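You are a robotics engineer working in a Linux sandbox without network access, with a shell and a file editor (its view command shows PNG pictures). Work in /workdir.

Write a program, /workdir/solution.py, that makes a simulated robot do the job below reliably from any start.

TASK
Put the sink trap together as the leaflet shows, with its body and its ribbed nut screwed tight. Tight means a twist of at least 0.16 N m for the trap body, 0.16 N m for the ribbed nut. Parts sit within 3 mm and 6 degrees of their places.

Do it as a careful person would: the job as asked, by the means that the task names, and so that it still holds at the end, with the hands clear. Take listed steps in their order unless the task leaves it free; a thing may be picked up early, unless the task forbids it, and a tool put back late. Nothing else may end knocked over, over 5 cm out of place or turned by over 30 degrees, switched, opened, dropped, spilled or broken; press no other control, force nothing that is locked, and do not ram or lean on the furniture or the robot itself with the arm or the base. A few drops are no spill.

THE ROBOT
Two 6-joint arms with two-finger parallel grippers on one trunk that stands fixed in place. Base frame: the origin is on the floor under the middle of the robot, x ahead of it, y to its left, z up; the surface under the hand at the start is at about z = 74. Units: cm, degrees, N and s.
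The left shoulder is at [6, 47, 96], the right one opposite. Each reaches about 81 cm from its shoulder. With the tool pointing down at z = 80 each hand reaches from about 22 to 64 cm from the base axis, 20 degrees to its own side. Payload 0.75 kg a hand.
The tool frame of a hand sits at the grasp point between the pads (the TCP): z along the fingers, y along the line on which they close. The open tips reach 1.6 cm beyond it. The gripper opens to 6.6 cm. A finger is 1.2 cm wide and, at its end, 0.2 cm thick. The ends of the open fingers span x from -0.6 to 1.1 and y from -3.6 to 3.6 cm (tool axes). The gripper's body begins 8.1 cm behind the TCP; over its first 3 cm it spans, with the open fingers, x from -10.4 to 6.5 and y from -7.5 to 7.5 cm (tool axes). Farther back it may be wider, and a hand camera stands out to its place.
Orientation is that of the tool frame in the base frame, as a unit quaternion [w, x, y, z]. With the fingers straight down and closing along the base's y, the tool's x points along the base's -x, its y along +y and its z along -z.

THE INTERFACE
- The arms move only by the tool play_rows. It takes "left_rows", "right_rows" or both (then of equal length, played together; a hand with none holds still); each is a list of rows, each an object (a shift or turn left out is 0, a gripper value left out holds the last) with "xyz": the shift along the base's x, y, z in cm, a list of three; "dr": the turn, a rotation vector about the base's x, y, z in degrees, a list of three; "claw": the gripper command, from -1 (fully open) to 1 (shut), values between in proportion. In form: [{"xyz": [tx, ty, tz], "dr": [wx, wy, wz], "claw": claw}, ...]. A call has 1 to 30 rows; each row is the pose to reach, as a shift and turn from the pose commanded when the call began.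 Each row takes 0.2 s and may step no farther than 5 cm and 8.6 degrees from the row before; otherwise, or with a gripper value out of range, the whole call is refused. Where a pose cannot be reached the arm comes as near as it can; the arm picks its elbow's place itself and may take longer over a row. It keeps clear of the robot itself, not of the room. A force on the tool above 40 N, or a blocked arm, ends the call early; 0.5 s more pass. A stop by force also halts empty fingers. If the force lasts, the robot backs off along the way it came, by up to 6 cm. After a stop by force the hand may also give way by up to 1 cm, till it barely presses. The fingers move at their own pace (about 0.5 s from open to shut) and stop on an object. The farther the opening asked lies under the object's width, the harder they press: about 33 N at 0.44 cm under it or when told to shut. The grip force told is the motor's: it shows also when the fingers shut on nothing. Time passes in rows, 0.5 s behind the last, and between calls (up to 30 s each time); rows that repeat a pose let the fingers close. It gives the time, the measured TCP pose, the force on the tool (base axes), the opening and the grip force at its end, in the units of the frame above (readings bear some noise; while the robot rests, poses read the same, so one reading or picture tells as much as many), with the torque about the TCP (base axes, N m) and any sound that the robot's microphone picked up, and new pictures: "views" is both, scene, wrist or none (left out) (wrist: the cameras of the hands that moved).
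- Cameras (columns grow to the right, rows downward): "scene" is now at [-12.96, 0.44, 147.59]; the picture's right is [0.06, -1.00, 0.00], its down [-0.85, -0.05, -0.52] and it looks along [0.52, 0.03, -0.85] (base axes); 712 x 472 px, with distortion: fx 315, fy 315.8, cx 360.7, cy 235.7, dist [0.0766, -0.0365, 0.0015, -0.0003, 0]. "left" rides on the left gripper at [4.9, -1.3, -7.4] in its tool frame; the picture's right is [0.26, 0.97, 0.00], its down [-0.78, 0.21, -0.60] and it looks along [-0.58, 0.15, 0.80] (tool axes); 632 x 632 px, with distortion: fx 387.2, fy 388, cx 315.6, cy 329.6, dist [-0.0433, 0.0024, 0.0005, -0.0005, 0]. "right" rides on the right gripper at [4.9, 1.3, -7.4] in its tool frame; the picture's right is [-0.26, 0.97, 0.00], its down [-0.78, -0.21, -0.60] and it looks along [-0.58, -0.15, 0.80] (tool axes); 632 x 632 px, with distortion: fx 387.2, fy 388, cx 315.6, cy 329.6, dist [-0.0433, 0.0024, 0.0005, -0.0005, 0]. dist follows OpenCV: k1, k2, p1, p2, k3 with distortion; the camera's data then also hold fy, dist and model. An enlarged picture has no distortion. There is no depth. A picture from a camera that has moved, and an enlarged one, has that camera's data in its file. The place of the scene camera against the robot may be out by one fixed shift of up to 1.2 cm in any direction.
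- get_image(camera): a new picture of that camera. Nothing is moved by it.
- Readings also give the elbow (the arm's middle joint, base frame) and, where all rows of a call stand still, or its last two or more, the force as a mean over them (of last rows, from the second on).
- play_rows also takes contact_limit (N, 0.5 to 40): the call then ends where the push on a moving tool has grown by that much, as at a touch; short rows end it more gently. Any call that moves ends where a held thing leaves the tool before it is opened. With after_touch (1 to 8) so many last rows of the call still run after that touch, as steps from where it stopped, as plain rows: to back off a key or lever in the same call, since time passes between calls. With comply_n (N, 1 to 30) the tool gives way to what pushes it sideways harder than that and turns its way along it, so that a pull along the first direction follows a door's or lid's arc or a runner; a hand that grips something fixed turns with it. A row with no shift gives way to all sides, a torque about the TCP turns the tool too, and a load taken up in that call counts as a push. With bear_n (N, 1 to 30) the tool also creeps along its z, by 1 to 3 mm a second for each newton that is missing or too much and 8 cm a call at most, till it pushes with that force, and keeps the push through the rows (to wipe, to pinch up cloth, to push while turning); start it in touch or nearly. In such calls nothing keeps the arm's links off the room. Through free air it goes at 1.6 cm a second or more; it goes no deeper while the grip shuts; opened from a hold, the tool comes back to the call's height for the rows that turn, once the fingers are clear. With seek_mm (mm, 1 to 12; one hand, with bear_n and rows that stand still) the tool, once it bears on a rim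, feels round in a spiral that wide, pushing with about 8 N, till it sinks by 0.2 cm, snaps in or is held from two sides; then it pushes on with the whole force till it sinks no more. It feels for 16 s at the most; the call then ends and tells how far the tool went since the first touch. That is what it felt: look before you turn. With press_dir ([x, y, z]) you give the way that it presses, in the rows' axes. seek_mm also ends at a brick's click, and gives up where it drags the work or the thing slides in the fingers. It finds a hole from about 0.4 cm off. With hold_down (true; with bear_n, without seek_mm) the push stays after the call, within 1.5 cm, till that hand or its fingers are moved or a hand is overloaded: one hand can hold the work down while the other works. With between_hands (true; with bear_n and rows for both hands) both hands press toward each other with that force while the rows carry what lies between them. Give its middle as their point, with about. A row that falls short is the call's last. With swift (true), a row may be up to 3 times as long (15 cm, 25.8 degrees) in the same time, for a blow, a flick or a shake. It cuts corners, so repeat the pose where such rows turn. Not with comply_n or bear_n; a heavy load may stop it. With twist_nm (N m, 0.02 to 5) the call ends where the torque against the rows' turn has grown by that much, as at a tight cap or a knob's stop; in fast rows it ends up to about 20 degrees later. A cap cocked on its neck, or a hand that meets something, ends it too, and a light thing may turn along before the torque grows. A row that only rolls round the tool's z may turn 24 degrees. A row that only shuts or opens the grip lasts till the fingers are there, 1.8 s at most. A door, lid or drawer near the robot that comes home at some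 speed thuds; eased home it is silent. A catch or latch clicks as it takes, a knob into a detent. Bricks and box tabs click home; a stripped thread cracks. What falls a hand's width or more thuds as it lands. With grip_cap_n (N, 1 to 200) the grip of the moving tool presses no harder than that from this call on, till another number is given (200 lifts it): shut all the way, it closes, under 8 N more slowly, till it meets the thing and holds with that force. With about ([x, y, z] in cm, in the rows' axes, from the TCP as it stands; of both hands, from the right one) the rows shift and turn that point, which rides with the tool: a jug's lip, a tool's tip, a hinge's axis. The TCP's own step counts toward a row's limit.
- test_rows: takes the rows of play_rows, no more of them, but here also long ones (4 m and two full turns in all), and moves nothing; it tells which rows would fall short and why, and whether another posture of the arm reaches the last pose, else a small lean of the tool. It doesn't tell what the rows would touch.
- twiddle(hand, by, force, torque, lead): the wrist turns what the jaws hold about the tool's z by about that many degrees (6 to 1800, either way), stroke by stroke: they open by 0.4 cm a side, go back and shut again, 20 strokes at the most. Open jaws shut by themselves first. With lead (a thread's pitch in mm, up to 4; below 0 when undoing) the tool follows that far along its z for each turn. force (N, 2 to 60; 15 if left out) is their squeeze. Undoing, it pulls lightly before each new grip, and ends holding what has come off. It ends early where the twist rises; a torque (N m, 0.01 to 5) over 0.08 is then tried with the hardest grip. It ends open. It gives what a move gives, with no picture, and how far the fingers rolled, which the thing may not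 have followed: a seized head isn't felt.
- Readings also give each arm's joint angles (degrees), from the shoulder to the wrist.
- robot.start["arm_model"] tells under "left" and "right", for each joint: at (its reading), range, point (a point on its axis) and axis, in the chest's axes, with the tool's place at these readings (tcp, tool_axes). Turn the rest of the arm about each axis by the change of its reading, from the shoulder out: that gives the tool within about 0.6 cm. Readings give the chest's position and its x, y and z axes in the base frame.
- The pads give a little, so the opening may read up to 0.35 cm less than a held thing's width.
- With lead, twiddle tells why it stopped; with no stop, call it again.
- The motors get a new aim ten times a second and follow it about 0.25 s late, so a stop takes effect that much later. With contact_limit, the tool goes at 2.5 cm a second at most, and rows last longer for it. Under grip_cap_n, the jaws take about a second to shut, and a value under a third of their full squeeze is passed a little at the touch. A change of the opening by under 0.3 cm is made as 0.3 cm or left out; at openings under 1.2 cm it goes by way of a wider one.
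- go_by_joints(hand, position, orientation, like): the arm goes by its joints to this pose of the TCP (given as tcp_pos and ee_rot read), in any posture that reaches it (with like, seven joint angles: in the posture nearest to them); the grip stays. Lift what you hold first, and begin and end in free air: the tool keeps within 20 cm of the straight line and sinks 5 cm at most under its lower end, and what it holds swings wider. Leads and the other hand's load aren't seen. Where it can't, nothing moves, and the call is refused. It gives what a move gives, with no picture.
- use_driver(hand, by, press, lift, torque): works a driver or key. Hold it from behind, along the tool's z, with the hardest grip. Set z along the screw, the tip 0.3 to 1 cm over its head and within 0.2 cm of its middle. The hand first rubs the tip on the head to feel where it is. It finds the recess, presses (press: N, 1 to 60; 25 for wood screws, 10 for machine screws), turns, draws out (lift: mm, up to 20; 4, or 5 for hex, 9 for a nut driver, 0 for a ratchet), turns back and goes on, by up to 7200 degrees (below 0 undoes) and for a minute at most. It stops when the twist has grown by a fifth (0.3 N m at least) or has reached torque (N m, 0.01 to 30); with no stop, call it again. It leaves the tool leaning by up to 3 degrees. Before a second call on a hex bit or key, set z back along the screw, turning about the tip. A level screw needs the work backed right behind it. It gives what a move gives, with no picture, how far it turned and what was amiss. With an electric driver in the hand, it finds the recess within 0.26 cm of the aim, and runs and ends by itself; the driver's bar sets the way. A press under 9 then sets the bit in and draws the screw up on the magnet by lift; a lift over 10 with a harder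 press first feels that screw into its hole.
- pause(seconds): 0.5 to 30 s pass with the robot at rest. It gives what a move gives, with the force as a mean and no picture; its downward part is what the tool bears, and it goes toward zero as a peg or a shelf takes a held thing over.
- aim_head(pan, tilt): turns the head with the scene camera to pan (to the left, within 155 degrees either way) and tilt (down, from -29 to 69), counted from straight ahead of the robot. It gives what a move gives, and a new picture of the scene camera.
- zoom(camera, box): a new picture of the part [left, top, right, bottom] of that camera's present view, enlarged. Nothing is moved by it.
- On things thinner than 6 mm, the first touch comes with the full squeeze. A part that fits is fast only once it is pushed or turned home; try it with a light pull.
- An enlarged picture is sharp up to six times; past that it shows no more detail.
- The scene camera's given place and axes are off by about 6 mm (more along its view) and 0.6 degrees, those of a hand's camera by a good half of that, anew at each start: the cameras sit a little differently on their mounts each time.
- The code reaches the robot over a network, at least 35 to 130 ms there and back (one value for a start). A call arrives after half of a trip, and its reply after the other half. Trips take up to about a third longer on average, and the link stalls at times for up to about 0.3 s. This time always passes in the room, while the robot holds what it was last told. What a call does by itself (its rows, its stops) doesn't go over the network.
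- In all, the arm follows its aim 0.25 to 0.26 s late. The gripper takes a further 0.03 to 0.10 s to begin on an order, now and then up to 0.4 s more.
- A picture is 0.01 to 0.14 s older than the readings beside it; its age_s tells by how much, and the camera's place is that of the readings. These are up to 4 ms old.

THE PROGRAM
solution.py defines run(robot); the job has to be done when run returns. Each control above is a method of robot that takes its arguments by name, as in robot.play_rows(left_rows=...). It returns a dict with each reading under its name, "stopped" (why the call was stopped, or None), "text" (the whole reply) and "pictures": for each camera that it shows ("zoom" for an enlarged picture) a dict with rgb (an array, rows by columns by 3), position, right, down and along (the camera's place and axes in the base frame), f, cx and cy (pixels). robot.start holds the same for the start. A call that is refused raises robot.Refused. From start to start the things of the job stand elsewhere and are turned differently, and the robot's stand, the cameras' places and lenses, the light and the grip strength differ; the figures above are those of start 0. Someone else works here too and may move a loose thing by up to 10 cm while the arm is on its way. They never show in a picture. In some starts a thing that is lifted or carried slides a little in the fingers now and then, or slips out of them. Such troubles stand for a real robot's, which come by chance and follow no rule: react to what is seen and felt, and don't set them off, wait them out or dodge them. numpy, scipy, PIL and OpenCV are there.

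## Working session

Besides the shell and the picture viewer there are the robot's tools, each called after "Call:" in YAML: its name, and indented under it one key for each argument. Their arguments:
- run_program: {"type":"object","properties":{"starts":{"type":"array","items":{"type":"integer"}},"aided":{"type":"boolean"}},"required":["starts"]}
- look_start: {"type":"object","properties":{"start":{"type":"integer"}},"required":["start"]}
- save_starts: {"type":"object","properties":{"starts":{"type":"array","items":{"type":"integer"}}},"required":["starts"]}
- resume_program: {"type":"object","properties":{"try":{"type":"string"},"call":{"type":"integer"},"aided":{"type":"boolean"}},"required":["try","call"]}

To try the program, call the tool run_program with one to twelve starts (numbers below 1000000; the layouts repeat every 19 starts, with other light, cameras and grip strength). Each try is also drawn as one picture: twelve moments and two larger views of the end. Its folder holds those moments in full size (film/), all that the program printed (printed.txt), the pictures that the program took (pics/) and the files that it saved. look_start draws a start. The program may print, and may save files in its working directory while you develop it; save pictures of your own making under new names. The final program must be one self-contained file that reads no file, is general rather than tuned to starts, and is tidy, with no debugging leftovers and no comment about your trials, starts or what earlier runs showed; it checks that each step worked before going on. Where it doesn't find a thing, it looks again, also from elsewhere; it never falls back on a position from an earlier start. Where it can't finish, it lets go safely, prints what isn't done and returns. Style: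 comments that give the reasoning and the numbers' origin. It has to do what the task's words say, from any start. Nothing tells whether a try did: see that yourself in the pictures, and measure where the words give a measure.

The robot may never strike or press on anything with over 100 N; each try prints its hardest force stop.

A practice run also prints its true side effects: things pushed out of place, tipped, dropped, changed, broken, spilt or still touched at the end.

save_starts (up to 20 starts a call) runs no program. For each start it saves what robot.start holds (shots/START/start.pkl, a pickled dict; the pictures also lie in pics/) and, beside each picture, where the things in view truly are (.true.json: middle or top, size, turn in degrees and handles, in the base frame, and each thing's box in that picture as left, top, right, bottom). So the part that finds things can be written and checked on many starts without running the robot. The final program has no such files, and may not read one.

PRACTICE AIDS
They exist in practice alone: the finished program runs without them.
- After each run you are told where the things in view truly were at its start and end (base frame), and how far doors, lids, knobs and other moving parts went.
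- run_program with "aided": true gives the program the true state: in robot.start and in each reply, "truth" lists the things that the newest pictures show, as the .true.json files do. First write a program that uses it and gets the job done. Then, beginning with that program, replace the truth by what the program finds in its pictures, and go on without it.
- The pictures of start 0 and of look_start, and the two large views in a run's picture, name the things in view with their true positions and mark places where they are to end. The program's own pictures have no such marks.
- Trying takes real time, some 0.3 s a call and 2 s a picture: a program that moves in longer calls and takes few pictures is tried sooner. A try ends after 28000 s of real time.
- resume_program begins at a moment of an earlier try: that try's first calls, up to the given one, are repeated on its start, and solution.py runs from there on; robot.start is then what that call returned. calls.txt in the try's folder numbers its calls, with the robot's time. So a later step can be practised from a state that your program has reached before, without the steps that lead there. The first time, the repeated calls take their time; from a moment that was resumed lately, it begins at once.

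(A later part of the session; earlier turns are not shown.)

View /workdir/v/m1.png

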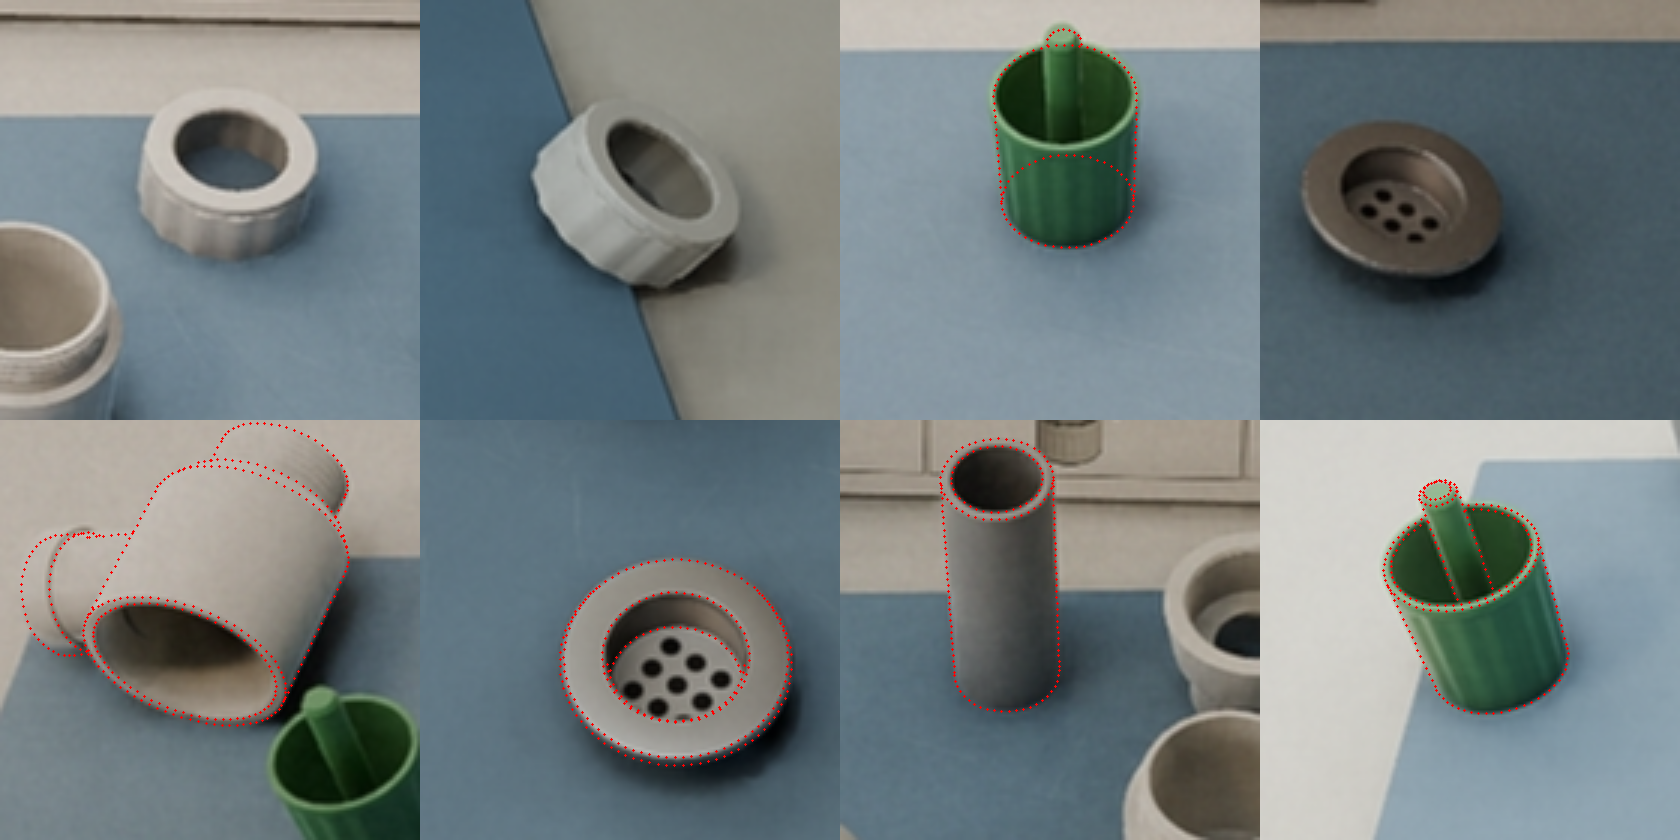

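```bash
cd /workdir && ls && ls src && wc -l src/*.py *.py
```

```text
an.py
build.py
dev.py
finger.pkl
last.sh
lib0.py
mont.py
off.py
p1.py
p10.py
p11.py
p12.py
p13.py
p2.py
p3.py
p4.py
p5.py
p6.py
p7.py
p8.py
p9.py
pc.py
pics
poses.pkl
prof.py
rec.py
runs
shots
solution.py
src
start0
t1.py
t10.py
t11.py
t12.py
t2.py
t3.py
t4.py
t5.py
t6.py
t7.py
t8.py
t9.py
v
a_geom.py
b_shapes.py
c_vision.py
d_belief.py
e_arm.py
f_world.py
g_plan.py
h_hands.py
    93 src/a_geom.py
   187 src/b_shapes.py
   273 src/c_vision.py
    88 src/d_belief.py
   232 src/e_arm.py
   218 src/f_world.py
   118 src/g_plan.py
   121 src/h_hands.py
    31 an.py
     6 build.py
    14 dev.py
    54 lib0.py
    18 mont.py
    32 off.py
    28 p1.py
    14 p10.py
    18 p11.py
     7 p12.py
    36 p13.py
    13 p2.py
    49 p3.py
    10 p4.py
    15 p5.py
    26 p6.py
    18 p7.py
    29 p8.py
    11 p9.py
   140 pc.py
    14 prof.py
    79 rec.py
  1426 solution.py
    21 t1.py
    16 t10.py
    19 t11.py
    11 t12.py
    64 t2.py
    33 t3.py
    19 t4.py
    61 t5.py
     6 t6.py
    22 t7.py
    12 t8.py
    17 t9.py
  3719 total
```

```bash
cd /workdir && cat src/a_geom.py src/b_shapes.py
```

```text
import itertools

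import cv2
import numpy as np
from scipy.spatial import ConvexHull
from scipy.spatial.transform import Rotation


class Trouble(Exception):
    """A step didn't work out."""


# ------------------------------------------------------------------------------------------
# Geometry.  Lengths are in cm, angles in degrees, poses are 4 x 4 matrices in the base frame.
# ------------------------------------------------------------------------------------------
UP = np.array([0.0, 0.0, 1.0])
DOWN = np.diag([-1.0, 1.0, -1.0])       # the tool's axes with the fingers straight down


def turn(vector):
    """The rotation matrix of a rotation vector in degrees."""
    return cv2.Rodrigues(np.radians(np.array(vector, float)))[0]


def turn_of(matrix):
    """The rotation vector, in degrees, of a rotation matrix."""
    return np.degrees(Rotation.from_matrix(matrix).as_rotvec())


def yaw(angle):
    return turn([0, 0, angle])


def pitch(angle):
    return turn([0, angle, 0])


def pose(place=(0, 0, 0), axes=None):
    result = np.eye(4)
    result[:3, 3] = place
    if axes is not None:
        result[:3, :3] = axes
    return result


def inverse(frame):
    return pose(-frame[:3, :3].T @ frame[:3, 3], frame[:3, :3].T)


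def apply(frame, points):
    return np.asarray(points, float) @ frame[:3, :3].T + frame[:3, 3]


def about(point, vector, shift=(0, 0, 0)):
    """The motion that turns about a point and then shifts."""
    axes = turn(vector)
    return pose(np.asarray(point) - axes @ point + shift, axes)


def length(vector):
    return float(np.linalg.norm(vector))


def unit(vector):
    return np.asarray(vector, float) / max(length(vector), 1e-12)


def swing(start, end):
    """The shortest rotation vector that takes one direction into another."""
    normal = np.cross(start, end)
    return unit(normal) * np.degrees(np.arctan2(length(normal), np.dot(start, end)))


def lean(frame):
    """By how many degrees a frame's z leans from the vertical."""
    return length(swing(frame[:3, 2], UP))


def upright(frame):
    """The nearest frame whose z is vertical, up or down."""
    return about(frame[:3, 3], swing(frame[:3, 2], UP * np.sign(frame[2, 2]))) @ frame


def bearing(vector):
    return float(np.degrees(np.arctan2(vector[1], vector[0])))


def heading(angle):
    return np.array([np.cos(np.radians(angle)), np.sin(np.radians(angle)), 0.0])


def wrap(angle):
    return (angle + 180.0) % 360.0 - 180.0


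# ------------------------------------------------------------------------------------------
# The parts.  Each is made of turned solids, given by their section (radius, height).
# ------------------------------------------------------------------------------------------
class Lathe:
    """A solid of revolution about its z; the section runs anticlockwise round the material."""

    def __init__(self, section, frame=None, faint=()):
        self.frame = np.eye(4) if frame is None else frame
        self.start = np.array(section, float)
        self.end = np.roll(self.start, -1, 0)
        along = self.end - self.start
        self.normal = along[:, ::-1] * [1, -1] / np.linalg.norm(along, axis=1)[:, None]
        self.faint = faint          # corners that show no line unless they are the silhouette
        self.radius, (self.low, self.high) = self.start[:, 0].max(), np.sort(self.start[:, 1])[[0, -1]]

    def edges(self, eye, step):
        """Points, tangents and weights of the rims and silhouettes as seen from eye."""
        away, side = np.hypot(eye[0], eye[1]), np.arctan2(eye[1], eye[0])
        points, tangents, weights = [], [], []
        for i, ((r, z), (r2, z2), normal) in enumerate(zip(self.start, self.end, self.normal)):
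            if r > 0.05:
                angle = side + np.linspace(0, 2 * np.pi, int(2 * np.pi * r / step) + 8, endpoint=False)
                facing = [n[0] * (away * np.cos(angle - side) - r) + n[1] * (eye[2] - z) > 0
                          for n in (self.normal[i - 1], normal)]
                sharp = self.normal[i - 1] @ normal < 0.9 and i not in self.faint
                weight = np.where(facing[0] ^ facing[1], 1.0, 0.6 * (facing[0] & sharp))
                angle, weight = angle[weight > 0], weight[weight > 0]
                cos, sin = np.cos(angle), np.sin(angle)
                points.append(np.stack([r * cos, r * sin, np.full(len(cos), z)], 1))
                tangents.append(np.stack([-sin, cos, 0 * cos], 1))
                weights.append(weight)
            if normal[0] > 0.2:
                cos = (r - normal[1] * (eye[2] - z) / normal[0]) / max(away, 1e-6)
                size = np.hypot(r2 - r, z2 - z)
                count = int(round(size / step))
                for angle in (side + np.arccos(cos) * np.array([-1, 1]) if abs(cos) < 1 and count else ()):
                    a, b = (np.array([q * np.cos(angle), q * np.sin(angle), h]) for q, h in ((r, z), (r2, z2)))
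                    points.append(a + (np.arange(count)[:, None] + 0.5) / count * (b - a))
                    tangents.append(np.tile((b - a) / size, (count, 1)))
                    weights.append(np.ones(count))
        return np.concatenate(points), np.concatenate(tangents), np.concatenate(weights)

    def hides(self, eye, points):
        """Which points have this solid between themselves and the eye."""
        ray = eye - points
        ray /= np.linalg.norm(ray, axis=1)[:, None]
        # The solid is taken 0.1 mm thinner, so that it doesn't hide its own silhouette.
        (r0, z0), (r1, z1) = (self.start - 0.01 * self.normal).T, (self.end - 0.01 * self.normal).T
        p2 = (points[:, :2] ** 2).sum(1)[:, None]
        pd = (points[:, :2] * ray[:, :2]).sum(1)[:, None]
        d2 = (ray[:, :2] ** 2).sum(1)[:, None]
        pz, dz = points[:, 2:], ray[:, 2:]
        flat = np.abs(z1 - z0) < 1e-6
        with np.errstate(all="ignore"):
            t = (z0[flat] - pz) / dz
            radius = np.sqrt(p2 + 2 * t * pd + t * t * d2)
            hidden = ((t > 0.04) & ((radius - r0[flat]) * (radius - r1[flat]) < 0)).any(1)
            r0, z0, r1, z1 = r0[~flat], z0[~flat], r1[~flat], z1[~flat]
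            slope = (r1 - r0) / (z1 - z0)
            here, grows = r0 + slope * (pz - z0), slope * dz
            a, b, c = d2 - grows ** 2, pd - here * grows, p2 - here ** 2
            root = np.sqrt(b * b - a * c)
            for t in ((-b - root) / a, (-b + root) / a):
                z = pz + t * dz
                hidden |= ((t > 0.04) & ((z - z0) * (z - z1) < 0)).any(1)
        return hidden

    def distance(self, points):
        """From each point to the cylinder round the solid."""
        return np.maximum(np.hypot(points[:, 0], points[:, 1]) - self.radius,
                          np.maximum(self.low - points[:, 2], points[:, 2] - self.high))

    def skin(self):
        """Points about 1 cm apart on the surface."""
        points = []
        for a, b in zip(self.start, self.end):
            for r, z in np.linspace(a, b, int(length(b - a)) + 1, endpoint=False):
                points += [r * heading(angle) + z * UP for angle in np.arange(0, 360, 360 / int(6 * r + 1))]
        return np.array(points)


class Block:
    """The convex hull of some corners; lines are those of its edges that show as straight ones."""

    def __init__(self, corners, lines=()):
        self.frame = np.eye(4)
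        self.corners = np.array(corners, float)
        self.hull = ConvexHull(self.corners)
        self.planes = np.unique(self.hull.equations.round(6), axis=0)
        self.lines = lines
        self.radius, self.high = 0.0, 0.0

    def edges(self, eye, step):
        points, tangents = [np.zeros((0, 3))], [np.zeros((0, 3))]
        for first, second in self.lines:
            a, b = self.corners[first], self.corners[second]
            count = int(length(b - a) / step) + 1
            points.append(a + (np.arange(count)[:, None] + 0.5) / count * (b - a))
            tangents.append(np.tile(unit(b - a), (count, 1)))
        points = np.concatenate(points)
        return points, np.concatenate(tangents), np.ones(len(points))

    def hides(self, eye, points):
        """Clip each line of sight by the faces, taken 0.1 mm farther in: does a piece remain?"""
        here = points @ self.planes[:, :3].T + self.planes[:, 3] + 0.01
        there = self.planes[:, :3] @ eye + self.planes[:, 3] + 0.01
        with np.errstate(all="ignore"):
            crossing = here / (here - there)
        enters = np.where(here > 0, np.where(there < here, crossing, np.inf), 0).max(1)
        leaves = np.where((there > 0) & (here <= 0), crossing, 1).min(1)
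        return enters < leaves

    def distance(self, points):
        return (points @ self.planes[:, :3].T + self.planes[:, 3]).max(1)

    def skin(self):
        points = []
        for a, b, c in self.corners[self.hull.simplices]:
            count = int(max(length(b - a), length(c - a), length(c - b)) / 1.5) + 1
            points += [a + (i * (b - a) + j * (c - a)) / count
                       for i in range(count + 1) for j in range(count + 1 - i)]
        points = np.array(points)
        kept = np.unique(np.round(points / 1.2), axis=0, return_index=True)[1]
        return np.r_[self.corners, points[kept]]


def box(xs, ys, zs):
    return Block([(x, y, z) for x in xs for y in ys for z in zs])


class Shape:
    def __init__(self, name, *solids):
        self.name, self.solids = name, solids
        self.radius, self.height = solids[0].radius, solids[0].high
        self.middle = np.array([0, 0, self.height / 2])
        self.skin = np.concatenate([apply(solid.frame, solid.skin()) for solid in solids])
        self.centre = (self.skin.min(0) + self.skin.max(0)) / 2        # of the ball round it
        self.size = np.linalg.norm(self.skin - self.centre, axis=1).max()


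# The sections were measured by fitting them to enlarged pictures of each part.
OUTLET_HEIGHT, OUTLET_REACH = 3.2, 5.8
BOWL = Shape("bowl", Lathe([(0, 0), (2.77, 0), (2.9, 0.18), (2.9, 4.2), (2.5, 4.2), (2.5, 5.4),
                            (2.4, 5.6), (2.2, 5.6), (2.2, 0.35), (0, 0.35)], faint=(4, 5, 8)))
BASKET = Shape("basket", Lathe([(0, 0), (1.88, 0), (2.1, 4.3), (1.9, 4.3), (1.7, 0.25), (0.5, 0.25),
                                (0.5, 6.7), (0.36, 6.8), (0, 6.8)], faint=(4, 5)))
SEAL = Shape("seal", Lathe([(2.63, 0), (2.84, 0), (2.9, 0.07), (2.9, 0.32), (2.84, 0.4), (2.63, 0.4),
                            (2.56, 0.32), (2.56, 0.07)], faint=range(8)))
BODY = Shape("body", Lathe([(2.66, 0), (2.95, 0), (2.95, 5.2), (2.6, 5.8), (1.97, 5.8), (1.97, 7.94),
                            (1.92, 8), (1.65, 8), (1.65, 5.25), (2.66, 5.25)], faint=(5, 8, 9)),
             Lathe([(1.54, 2.7), (1.7, 2.7), (1.7, 4.8), (1.85, 4.8), (1.85, OUTLET_REACH),
                    (1.54, OUTLET_REACH)], pose([0, 0, OUTLET_HEIGHT], pitch(90)), faint=(0, 1, 2)))
PIPE = Shape("pipe", Lathe([(1.3, 0), (1.6, 0), (1.6, 8.5), (1.3, 8.5)]))
WASHER = Shape("washer", Lathe([(1.72, 0), (1.9, 0), (1.95, 0.08), (1.95, 0.5), (1.9, 0.6), (1.72, 0.6),
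                                (1.64, 0.5), (1.64, 0.08)], faint=range(8)))
NUT = Shape("nut", Lathe([(2.1, 0), (2.46, 0), (2.46, 2.2), (1.66, 2.2), (1.66, 1.92), (2.1, 1.92)]))
SOCKET = Shape("socket", Lathe([(1.7, 0), (2, 0), (2, 2.08), (2.5, 2.08), (2.8, 4), (2.22, 4), (2.1, 3.85),
                                (2.1, 2.1), (1.3, 2.1), (1.3, 1.8), (1.7, 1.8)], faint=(6,)))
GRID = Shape("grid", Lathe([(0, 0), (1.9, 0), (2, 0.3), (2, 1.58), (3, 1.58), (2.9, 1.8), (1.9, 1.8),
                            (1.77, 1.62), (1.77, 0.25), (0, 0.25)], faint=(7,)))
STOPPER = Shape("stopper", Lathe([(0, 0), (1.55, 0), (1.7, 0.8), (1.6, 1), (0.45, 1), (0.45, 1.9),
                                  (0.9, 2.18), (0.9, 3.1), (0.6, 3.3), (0, 3.3)], faint=(2, 4)))
PARTS = (BOWL, BASKET, SEAL, BODY, PIPE, WASHER, NUT, SOCKET, GRID, STOPPER)     # the leaflet's order
RINGS = (SEAL, WASHER)


def finger(side):
    """A finger in the tool frame with the hand shut, as fitted to the hand cameras' pictures."""
    blade = [(0.9, 0, 1.45), (-0.07, 0, 1.45), (0.9, 0.2, 1.45), (-0.07, 0.2, 1.45),
             (-2.37, 0.63, -5), (2.22, 0.63, -5), (2.22, 2.95, -5), (-2.37, 2.95, -5)]
    knuckle = [(x, y, z) for y in (0.63, 3.3) for x, z in
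               ((1.8, -3.9), (2.85, -5), (2.8, -5.8), (2.2, -8.1), (-2.4, -8.1), (-2.4, -5))]
    return Shape("finger", Block(np.multiply(blade, [1, side, 1]), lines=((0, 1), (1, 4), (2, 6))),
                 Block(np.multiply(knuckle, [1, side, 1])))


FINGERS = {side: finger(side) for side in (-1, 1)}
# The rail, the camera in use, the housing opposite it, and the motor up to the wrist.
PALM = Shape("palm", box((-3, 3), (-7.5, 7.5), (-11, -7.5)), box((3, 6.5), (-3, 3), (-11, -7)),
             box((-12, -3), (-3, 3), (-14, -8.1)), box((-4, 4), (-4.5, 4.5), (-22, -11)))
WIDEST = 6.6


def fingers_at(width):
    return [(FINGERS[side], pose([0, side * width / 2, 0])) for side in (-1, 1)]
```

```bash
cd /workdir && cat src/c_vision.py
```

```text
# ------------------------------------------------------------------------------------------
# Seeing: the outlines of known shapes are fitted to the edges of pictures.
# ------------------------------------------------------------------------------------------
MARGIN = 80     # the farthest that an outline is slid, in pixels of a shrunk picture


class View:
    """One picture, its camera and its edges."""

    def __init__(self, picture):
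        self.rgb = np.ascontiguousarray(picture["rgb"])
        self.height, self.width = self.rgb.shape[:2]
        axes = np.array([picture["right"], picture["down"], picture["along"]], float).T
        self.pose = pose(picture["position"], Rotation.from_matrix(axes).as_matrix())
        self.focal = np.array([picture["f"], picture.get("fy") or picture["f"]], float)
        self.centre = np.array([picture["cx"], picture["cy"]], float)
        self.dist = np.array(picture.get("dist", np.zeros(5)), float)
        self._edges, self._layers = {}, {}

    @property
    def place(self):
        return self.pose[:3, 3]

    def project(self, points):
        local = (np.atleast_2d(points) - self.place) @ self.pose[:3, :3]
        x, y = (local[:, :2] / np.maximum(local[:, 2:], 0.3)).T
        k1, k2, p1, p2, k3 = self.dist
        r2 = np.minimum(x * x + y * y, 2.5)     # the lens model folds back far outside the picture
        radial = 1 + r2 * (k1 + r2 * (k2 + r2 * k3))
        bent = np.stack([x * radial + 2 * p1 * x * y + p2 * (r2 + 2 * x * x),
                         y * radial + p1 * (r2 + 2 * y * y) + 2 * p2 * x * y], 1)
        return bent * self.focal + self.centre

    def rays(self, pixels):
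        flat = (np.atleast_2d(pixels) - self.centre) / self.focal
        flat = cv2.undistortPoints(flat.reshape(-1, 1, 2), np.eye(3), self.dist).reshape(-1, 2)
        return np.c_[flat, np.ones(len(flat))] @ self.pose[:3, :3].T

    def on_level(self, pixels, level):
        rays = self.rays(pixels)
        return self.place + rays * ((level - self.place[2]) / rays[:, 2:])

    def scale(self, point):
        """Pixels per cm at a point."""
        return self.focal[0] / max((point - self.place) @ self.pose[:3, 2], 1.0)

    def shows(self, pixels, margin=3):
        return np.all((pixels > margin) & (pixels < np.array([self.width, self.height]) - 1 - margin), 1)

    def off_middle(self, point):
        """How far from the picture's middle a point shows; 1 is the picture's rim."""
        return np.abs(2 * self.project(point)[0] / [self.width, self.height] - 1).max()

    def edges(self, shrink=1):
        """The colour gradient's tensor (xx, xy, yy), in units of the picture's own grain."""
        if shrink not in self._edges:
            # The logarithm makes an edge in the shade count like one in the light.
            image = np.log(self.rgb.astype(np.float32) + 30)
            if shrink > 1:
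                image = cv2.GaussianBlur(image, (0, 0), 0.4 * shrink)[::shrink, ::shrink]
            image = cv2.GaussianBlur(image, (0, 0), 0.9)
            dx, dy = cv2.Sobel(image, -1, 1, 0, scale=1 / 8), cv2.Sobel(image, -1, 0, 1, scale=1 / 8)
            tensor = np.stack([(dx * dx).mean(2), (dx * dy).mean(2), (dy * dy).mean(2)], 2)
            grain = max(3.0 * np.sqrt(np.median(tensor[..., 0] + tensor[..., 2])), 0.012)
            self._edges[shrink] = tensor / np.float32(grain ** 2)
        return self._edges[shrink]

    def layers(self, shrink):
        """How clear an edge each pixel has in each of twelve directions, with a blank margin."""
        if shrink not in self._layers:
            clear = [saturate(edge_strength(self.edges(shrink), np.cos(angle), np.sin(angle)))
                     for angle in np.arange(12) * np.pi / 12]
            self._layers[shrink] = [np.pad(cv2.GaussianBlur(layer.astype(np.float32), (0, 0), 0.8), MARGIN)
                                    for layer in clear]
        return self._layers[shrink]

    def tint(self, points):
        """The median colour at some points as brightness, red less blue and green, in logarithms,
        so that the light and the camera's cast cancel in the difference of two tints."""
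        pixels = self.project(points)
        columns, rows = np.round(pixels[self.shows(pixels)]).astype(int).T
        if not len(rows):
            return np.full(3, np.inf)
        red, green, blue = colour = np.median(np.log(self.rgb[rows, columns] + 10.0), 0)
        return np.array([colour.mean(), red - blue, green - colour.mean()])


def edge_strength(tensor, nx, ny):
    """The gradient across a line with this normal, less what runs along it (clutter has both)."""
    xx, xy, yy = tensor[..., 0], tensor[..., 1], tensor[..., 2]
    across = np.maximum(nx * nx * xx + 2 * nx * ny * xy + ny * ny * yy, 0)
    return np.maximum(np.sqrt(across) - 1.5 * np.sqrt(np.maximum(xx + yy - across, 0)), 0)


def saturate(strength):
    return strength ** 2 / (strength ** 2 + 1)


class Thing:
    """Shapes that move as one, at a pose."""

    def __init__(self, members, at):
        self.members = members
        self.shape = members[0][0]
        self.pose = at.copy()
        self.match = self.seen = 0.0        # the share of its visible outline on edges; its length
        self.evidence = None                # the normal equations of the last fit

    @property
    def middle(self):
        return apply(self.pose, self.shape.middle)

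    def solids(self):
        return [(solid, self.pose @ at @ solid.frame) for shape, at in self.members
                for solid in shape.solids]

    def motion_to(self, other):
        """The shift of its middle and the turn that would bring it to another pose."""
        return np.r_[apply(other, self.shape.middle) - self.middle,
                     turn_of(other[:3, :3] @ self.pose[:3, :3].T)]

    def may_hide(self, eye, other):
        """Do the balls round the two overlap as seen from eye?"""
        sights = [apply(thing.pose, thing.shape.centre) - eye for thing in (self, other)]
        spans = [np.arcsin(min(1.0, max(shape.size + length(at[:3, 3]) for shape, at in thing.members)
                               / length(sight))) for thing, sight in zip((self, other), sights)]
        return max(spans) > 1.5 or np.arccos(np.clip(unit(sights[0]) @ unit(sights[1]), -1, 1)) < sum(spans)

    def visible(self, view, points, others):
        """Which of its points are in the picture and hidden neither by itself nor by others."""
        keep = view.shows(view.project(points)) & ((points - view.place) @ view.pose[:3, 2] > 1)
        for solid, at in [solid for thing in (self, *others) for solid in thing.solids()]:
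            back = inverse(at)
            keep[keep] = ~solid.hides(apply(back, view.place), apply(back, points[keep]))
        return keep

    def face(self, view, others=()):
        """The points of its first shape's surface that show."""
        points = apply(self.pose, self.shape.skin)
        return points[self.visible(view, points, others)]

    def outline(self, view, others=(), spacing=7.0):
        """Visible edge points: in space, in the picture, their normals there, their weights."""
        step = max(spacing / view.scale(self.middle), 0.08)
        found = []
        for solid, at in self.solids():
            points, tangents, weights = solid.edges(apply(inverse(at), view.place), step)
            found.append((apply(at, points), tangents @ at[:3, :3].T, weights))
        points, tangents, weights = (np.concatenate(column) for column in zip(*found))
        keep = self.visible(view, points, others)
        points, tangents, weights = points[keep], tangents[keep], weights[keep]
        pixels = view.project(points)
        along = view.project(points + 0.01 * tangents) - pixels
        size = np.maximum(np.linalg.norm(along, axis=1), 1e-9)
        normals = np.stack([-along[:, 1], along[:, 0]], 1) / size[:, None]
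        # Points that crowd in the picture, where an edge runs away from the camera, count less.
        weights = weights * np.minimum(size / (0.01 * view.scale(self.middle)), 1.0) * step
        return points, pixels, normals, weights


def nearest_edges(view, pixels, normals, reach):
    """For each point the offset along its normal to the likeliest edge, and how clear that is."""
    shrink = 1 if reach < 7 else 2 if reach < 16 else 4
    half = int(np.ceil(2.2 * reach / shrink)) + 1
    offsets = np.arange(-half, half + 1, dtype=np.float32)
    tensor = 0
    for slide in (-1.5, 0, 1.5):        # three parallel probes average out the grain
        start = pixels / shrink + slide * normals[:, ::-1] * [1, -1]
        grid = (start[:, None] + offsets[None, :, None] * normals[:, None]).astype(np.float32)
        tensor = tensor + cv2.remap(view.edges(shrink), grid, None, cv2.INTER_LINEAR) / 3
    strength = edge_strength(tensor, normals[:, :1], normals[:, 1:])
    before, here, after = strength[:, :-2], strength[:, 1:-1], strength[:, 2:]
    fine = np.clip(0.5 * (before - after) / np.minimum(before - 2 * here + after, -1e-6), -0.5, 0.5)
    where = (offsets[1:-1] + fine) * shrink
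    merit = ((here >= before) & (here > after)) * saturate(here) * np.exp(-0.5 * (where / reach) ** 2)
    best = np.argmax(merit * (1 + here) ** 0.25, 1)
    rows = np.arange(len(best))
    return where[rows, best], merit[rows, best]


def slide_search(view, thing, others, reach, grain=0.07):
    """The three best shifts across the view, up to reach cm, that lay the outline on edges.
    A grain of 0.7 mm resolves the thinnest rims; a coarser one forgives a rougher guess."""
    scale = view.scale(thing.middle)
    shrink = int(max(1, round(scale * grain)))
    _, pixels, normals, weights = thing.outline(view, others, spacing=4.0 * shrink)
    if len(pixels) < 8:
        return []
    span = min(int(np.ceil(reach * scale / shrink)), MARGIN - 1)
    layers = view.layers(shrink)
    bins = np.round(np.arctan2(normals[:, 1], normals[:, 0]) / (np.pi / 12)).astype(int) % 12
    total = np.zeros((2 * span + 1, 2 * span + 1), np.float32)
    for (u, v), k, weight in zip(np.round(pixels / shrink).astype(int) + MARGIN - span, bins, weights):
        total += np.float32(weight) * layers[k][v:v + 2 * span + 1, u:u + 2 * span + 1]
    total /= weights.sum()
    peaks = np.argwhere(total >= cv2.dilate(total, np.ones((5, 5))))
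    peaks = peaks[np.argsort(-total[tuple(peaks.T)])[:3]]
    middle = view.project(thing.middle)[0]
    distance = length(thing.middle - view.place)
    result = []
    for row, column in peaks:
        ray = unit(view.rays(middle + np.array([column - span, row - span]) * shrink)[0])
        # The view is turned, not shifted, onto the edges: that keeps the outline's shape.
        result.append((float(total[row, column]),
                       about(view.place, swing((thing.middle - view.place) / distance, ray))))
    return result


def outline_slope(view, middle, points, pixels, normals):
    """By how many pixels each point of an outline moves outward with a shift and a turn."""
    slope = np.stack([((view.project(points + 0.01 * axis) - pixels) * normals).sum(1)
                      for axis in np.eye(3)], 1) / 0.01
    return np.c_[slope, np.radians(np.cross(points - middle, slope))]


def settle(view, thing, others, expected, doubt, reaches=(0.2, 0.12, 0.07, 0.04, 0.03)):
    """Gauss-Newton steps that pull the outline onto the edges within reach (cm), against a spring
    toward the expected pose that is as soft as the doubt (a covariance) about it."""
    stiffness = np.linalg.inv(doubt)
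    thing.match = thing.seen = 0.0
    for reach in reaches:
        middle = thing.middle
        points, pixels, normals, weights = thing.outline(view, others)
        if len(points) < 8:
            return
        scale = view.scale(middle)
        misses, merits = nearest_edges(view, pixels, normals, max(reach * scale, 1.0))
        # An edge is good to about 0.1 mm plus half a pixel, anew along each cm of outline.
        noise = 0.01 * scale + 0.5
        rows, misses = outline_slope(view, middle, points, pixels, normals) / noise, misses / noise
        robust = weights * merits
        for width in (4.0, 2.0, 1.2, 1.2):
            normal, pull = rows.T @ (rows * robust[:, None]), rows.T @ (robust * misses)
            step = np.linalg.solve(normal + stiffness, pull + stiffness @ thing.motion_to(expected))
            robust = weights * merits / (1 + ((misses - rows @ step) / (width * max(1, reach / 0.05))) ** 2)
        thing.pose = about(middle, step[3:], step[:3]) @ thing.pose
        thing.evidence = normal, pull - normal @ step
    _, pixels, normals, weights = thing.outline(view, others)
    if len(pixels) >= 8:
        thing.seen = weights.sum()
        thing.match = weights @ nearest_edges(view, pixels, normals, 0.02 * scale + 0.7)[1] / thing.seen


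def locate(view, thing, others, doubt):
    """Find a thing near its pose: slide a few likely outlines over the view, settle the best."""
    expected, middle = thing.pose, thing.middle
    sight = unit(middle - view.place)
    across = np.eye(3) - np.outer(sight, sight)
    reach = 2 * np.sqrt(np.linalg.eigvalsh(across @ doubt[:3, :3] @ across)[-1])
    others = [other for other in others if other.may_hide(view.place, thing)]
    points, pixels, normals, _ = thing.outline(view, others)
    if len(points) < 8:
        return
    # The ways in which the doubt changes the outline's form by more than 0.6 mm are tried out.
    rows = outline_slope(view, middle, points, pixels, normals)
    rows = (rows - normals @ np.linalg.lstsq(normals, rows, rcond=None)[0]) / view.scale(middle)
    root = np.linalg.cholesky(doubt)
    sizes, ways = np.linalg.eigh(root.T @ rows.T @ rows @ root / len(rows))
    found = []
    for motion in [np.zeros(6)] + [share * root @ way for size, way in zip(sizes, ways.T)
                                   if size > 0.06 ** 2 for share in (-0.8, 0.8)]:
        thing.pose = about(middle, motion[3:], motion[:3]) @ expected
        found += [(merit, move @ thing.pose) for merit, move in slide_search(view, thing, others, reach)]
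    found.sort(key=lambda entry: -entry[0])
    best = (0.0, 0.0, expected, None)
    for start in [start for merit, start in found[:4] if merit > 0.7 * found[0][0]] + [expected]:
        thing.pose = start
        settle(view, thing, others, expected, doubt)
        if thing.match > best[0]:
            best = (thing.match, thing.seen, thing.pose, thing.evidence)
    thing.match, thing.seen, thing.pose, thing.evidence = best
```

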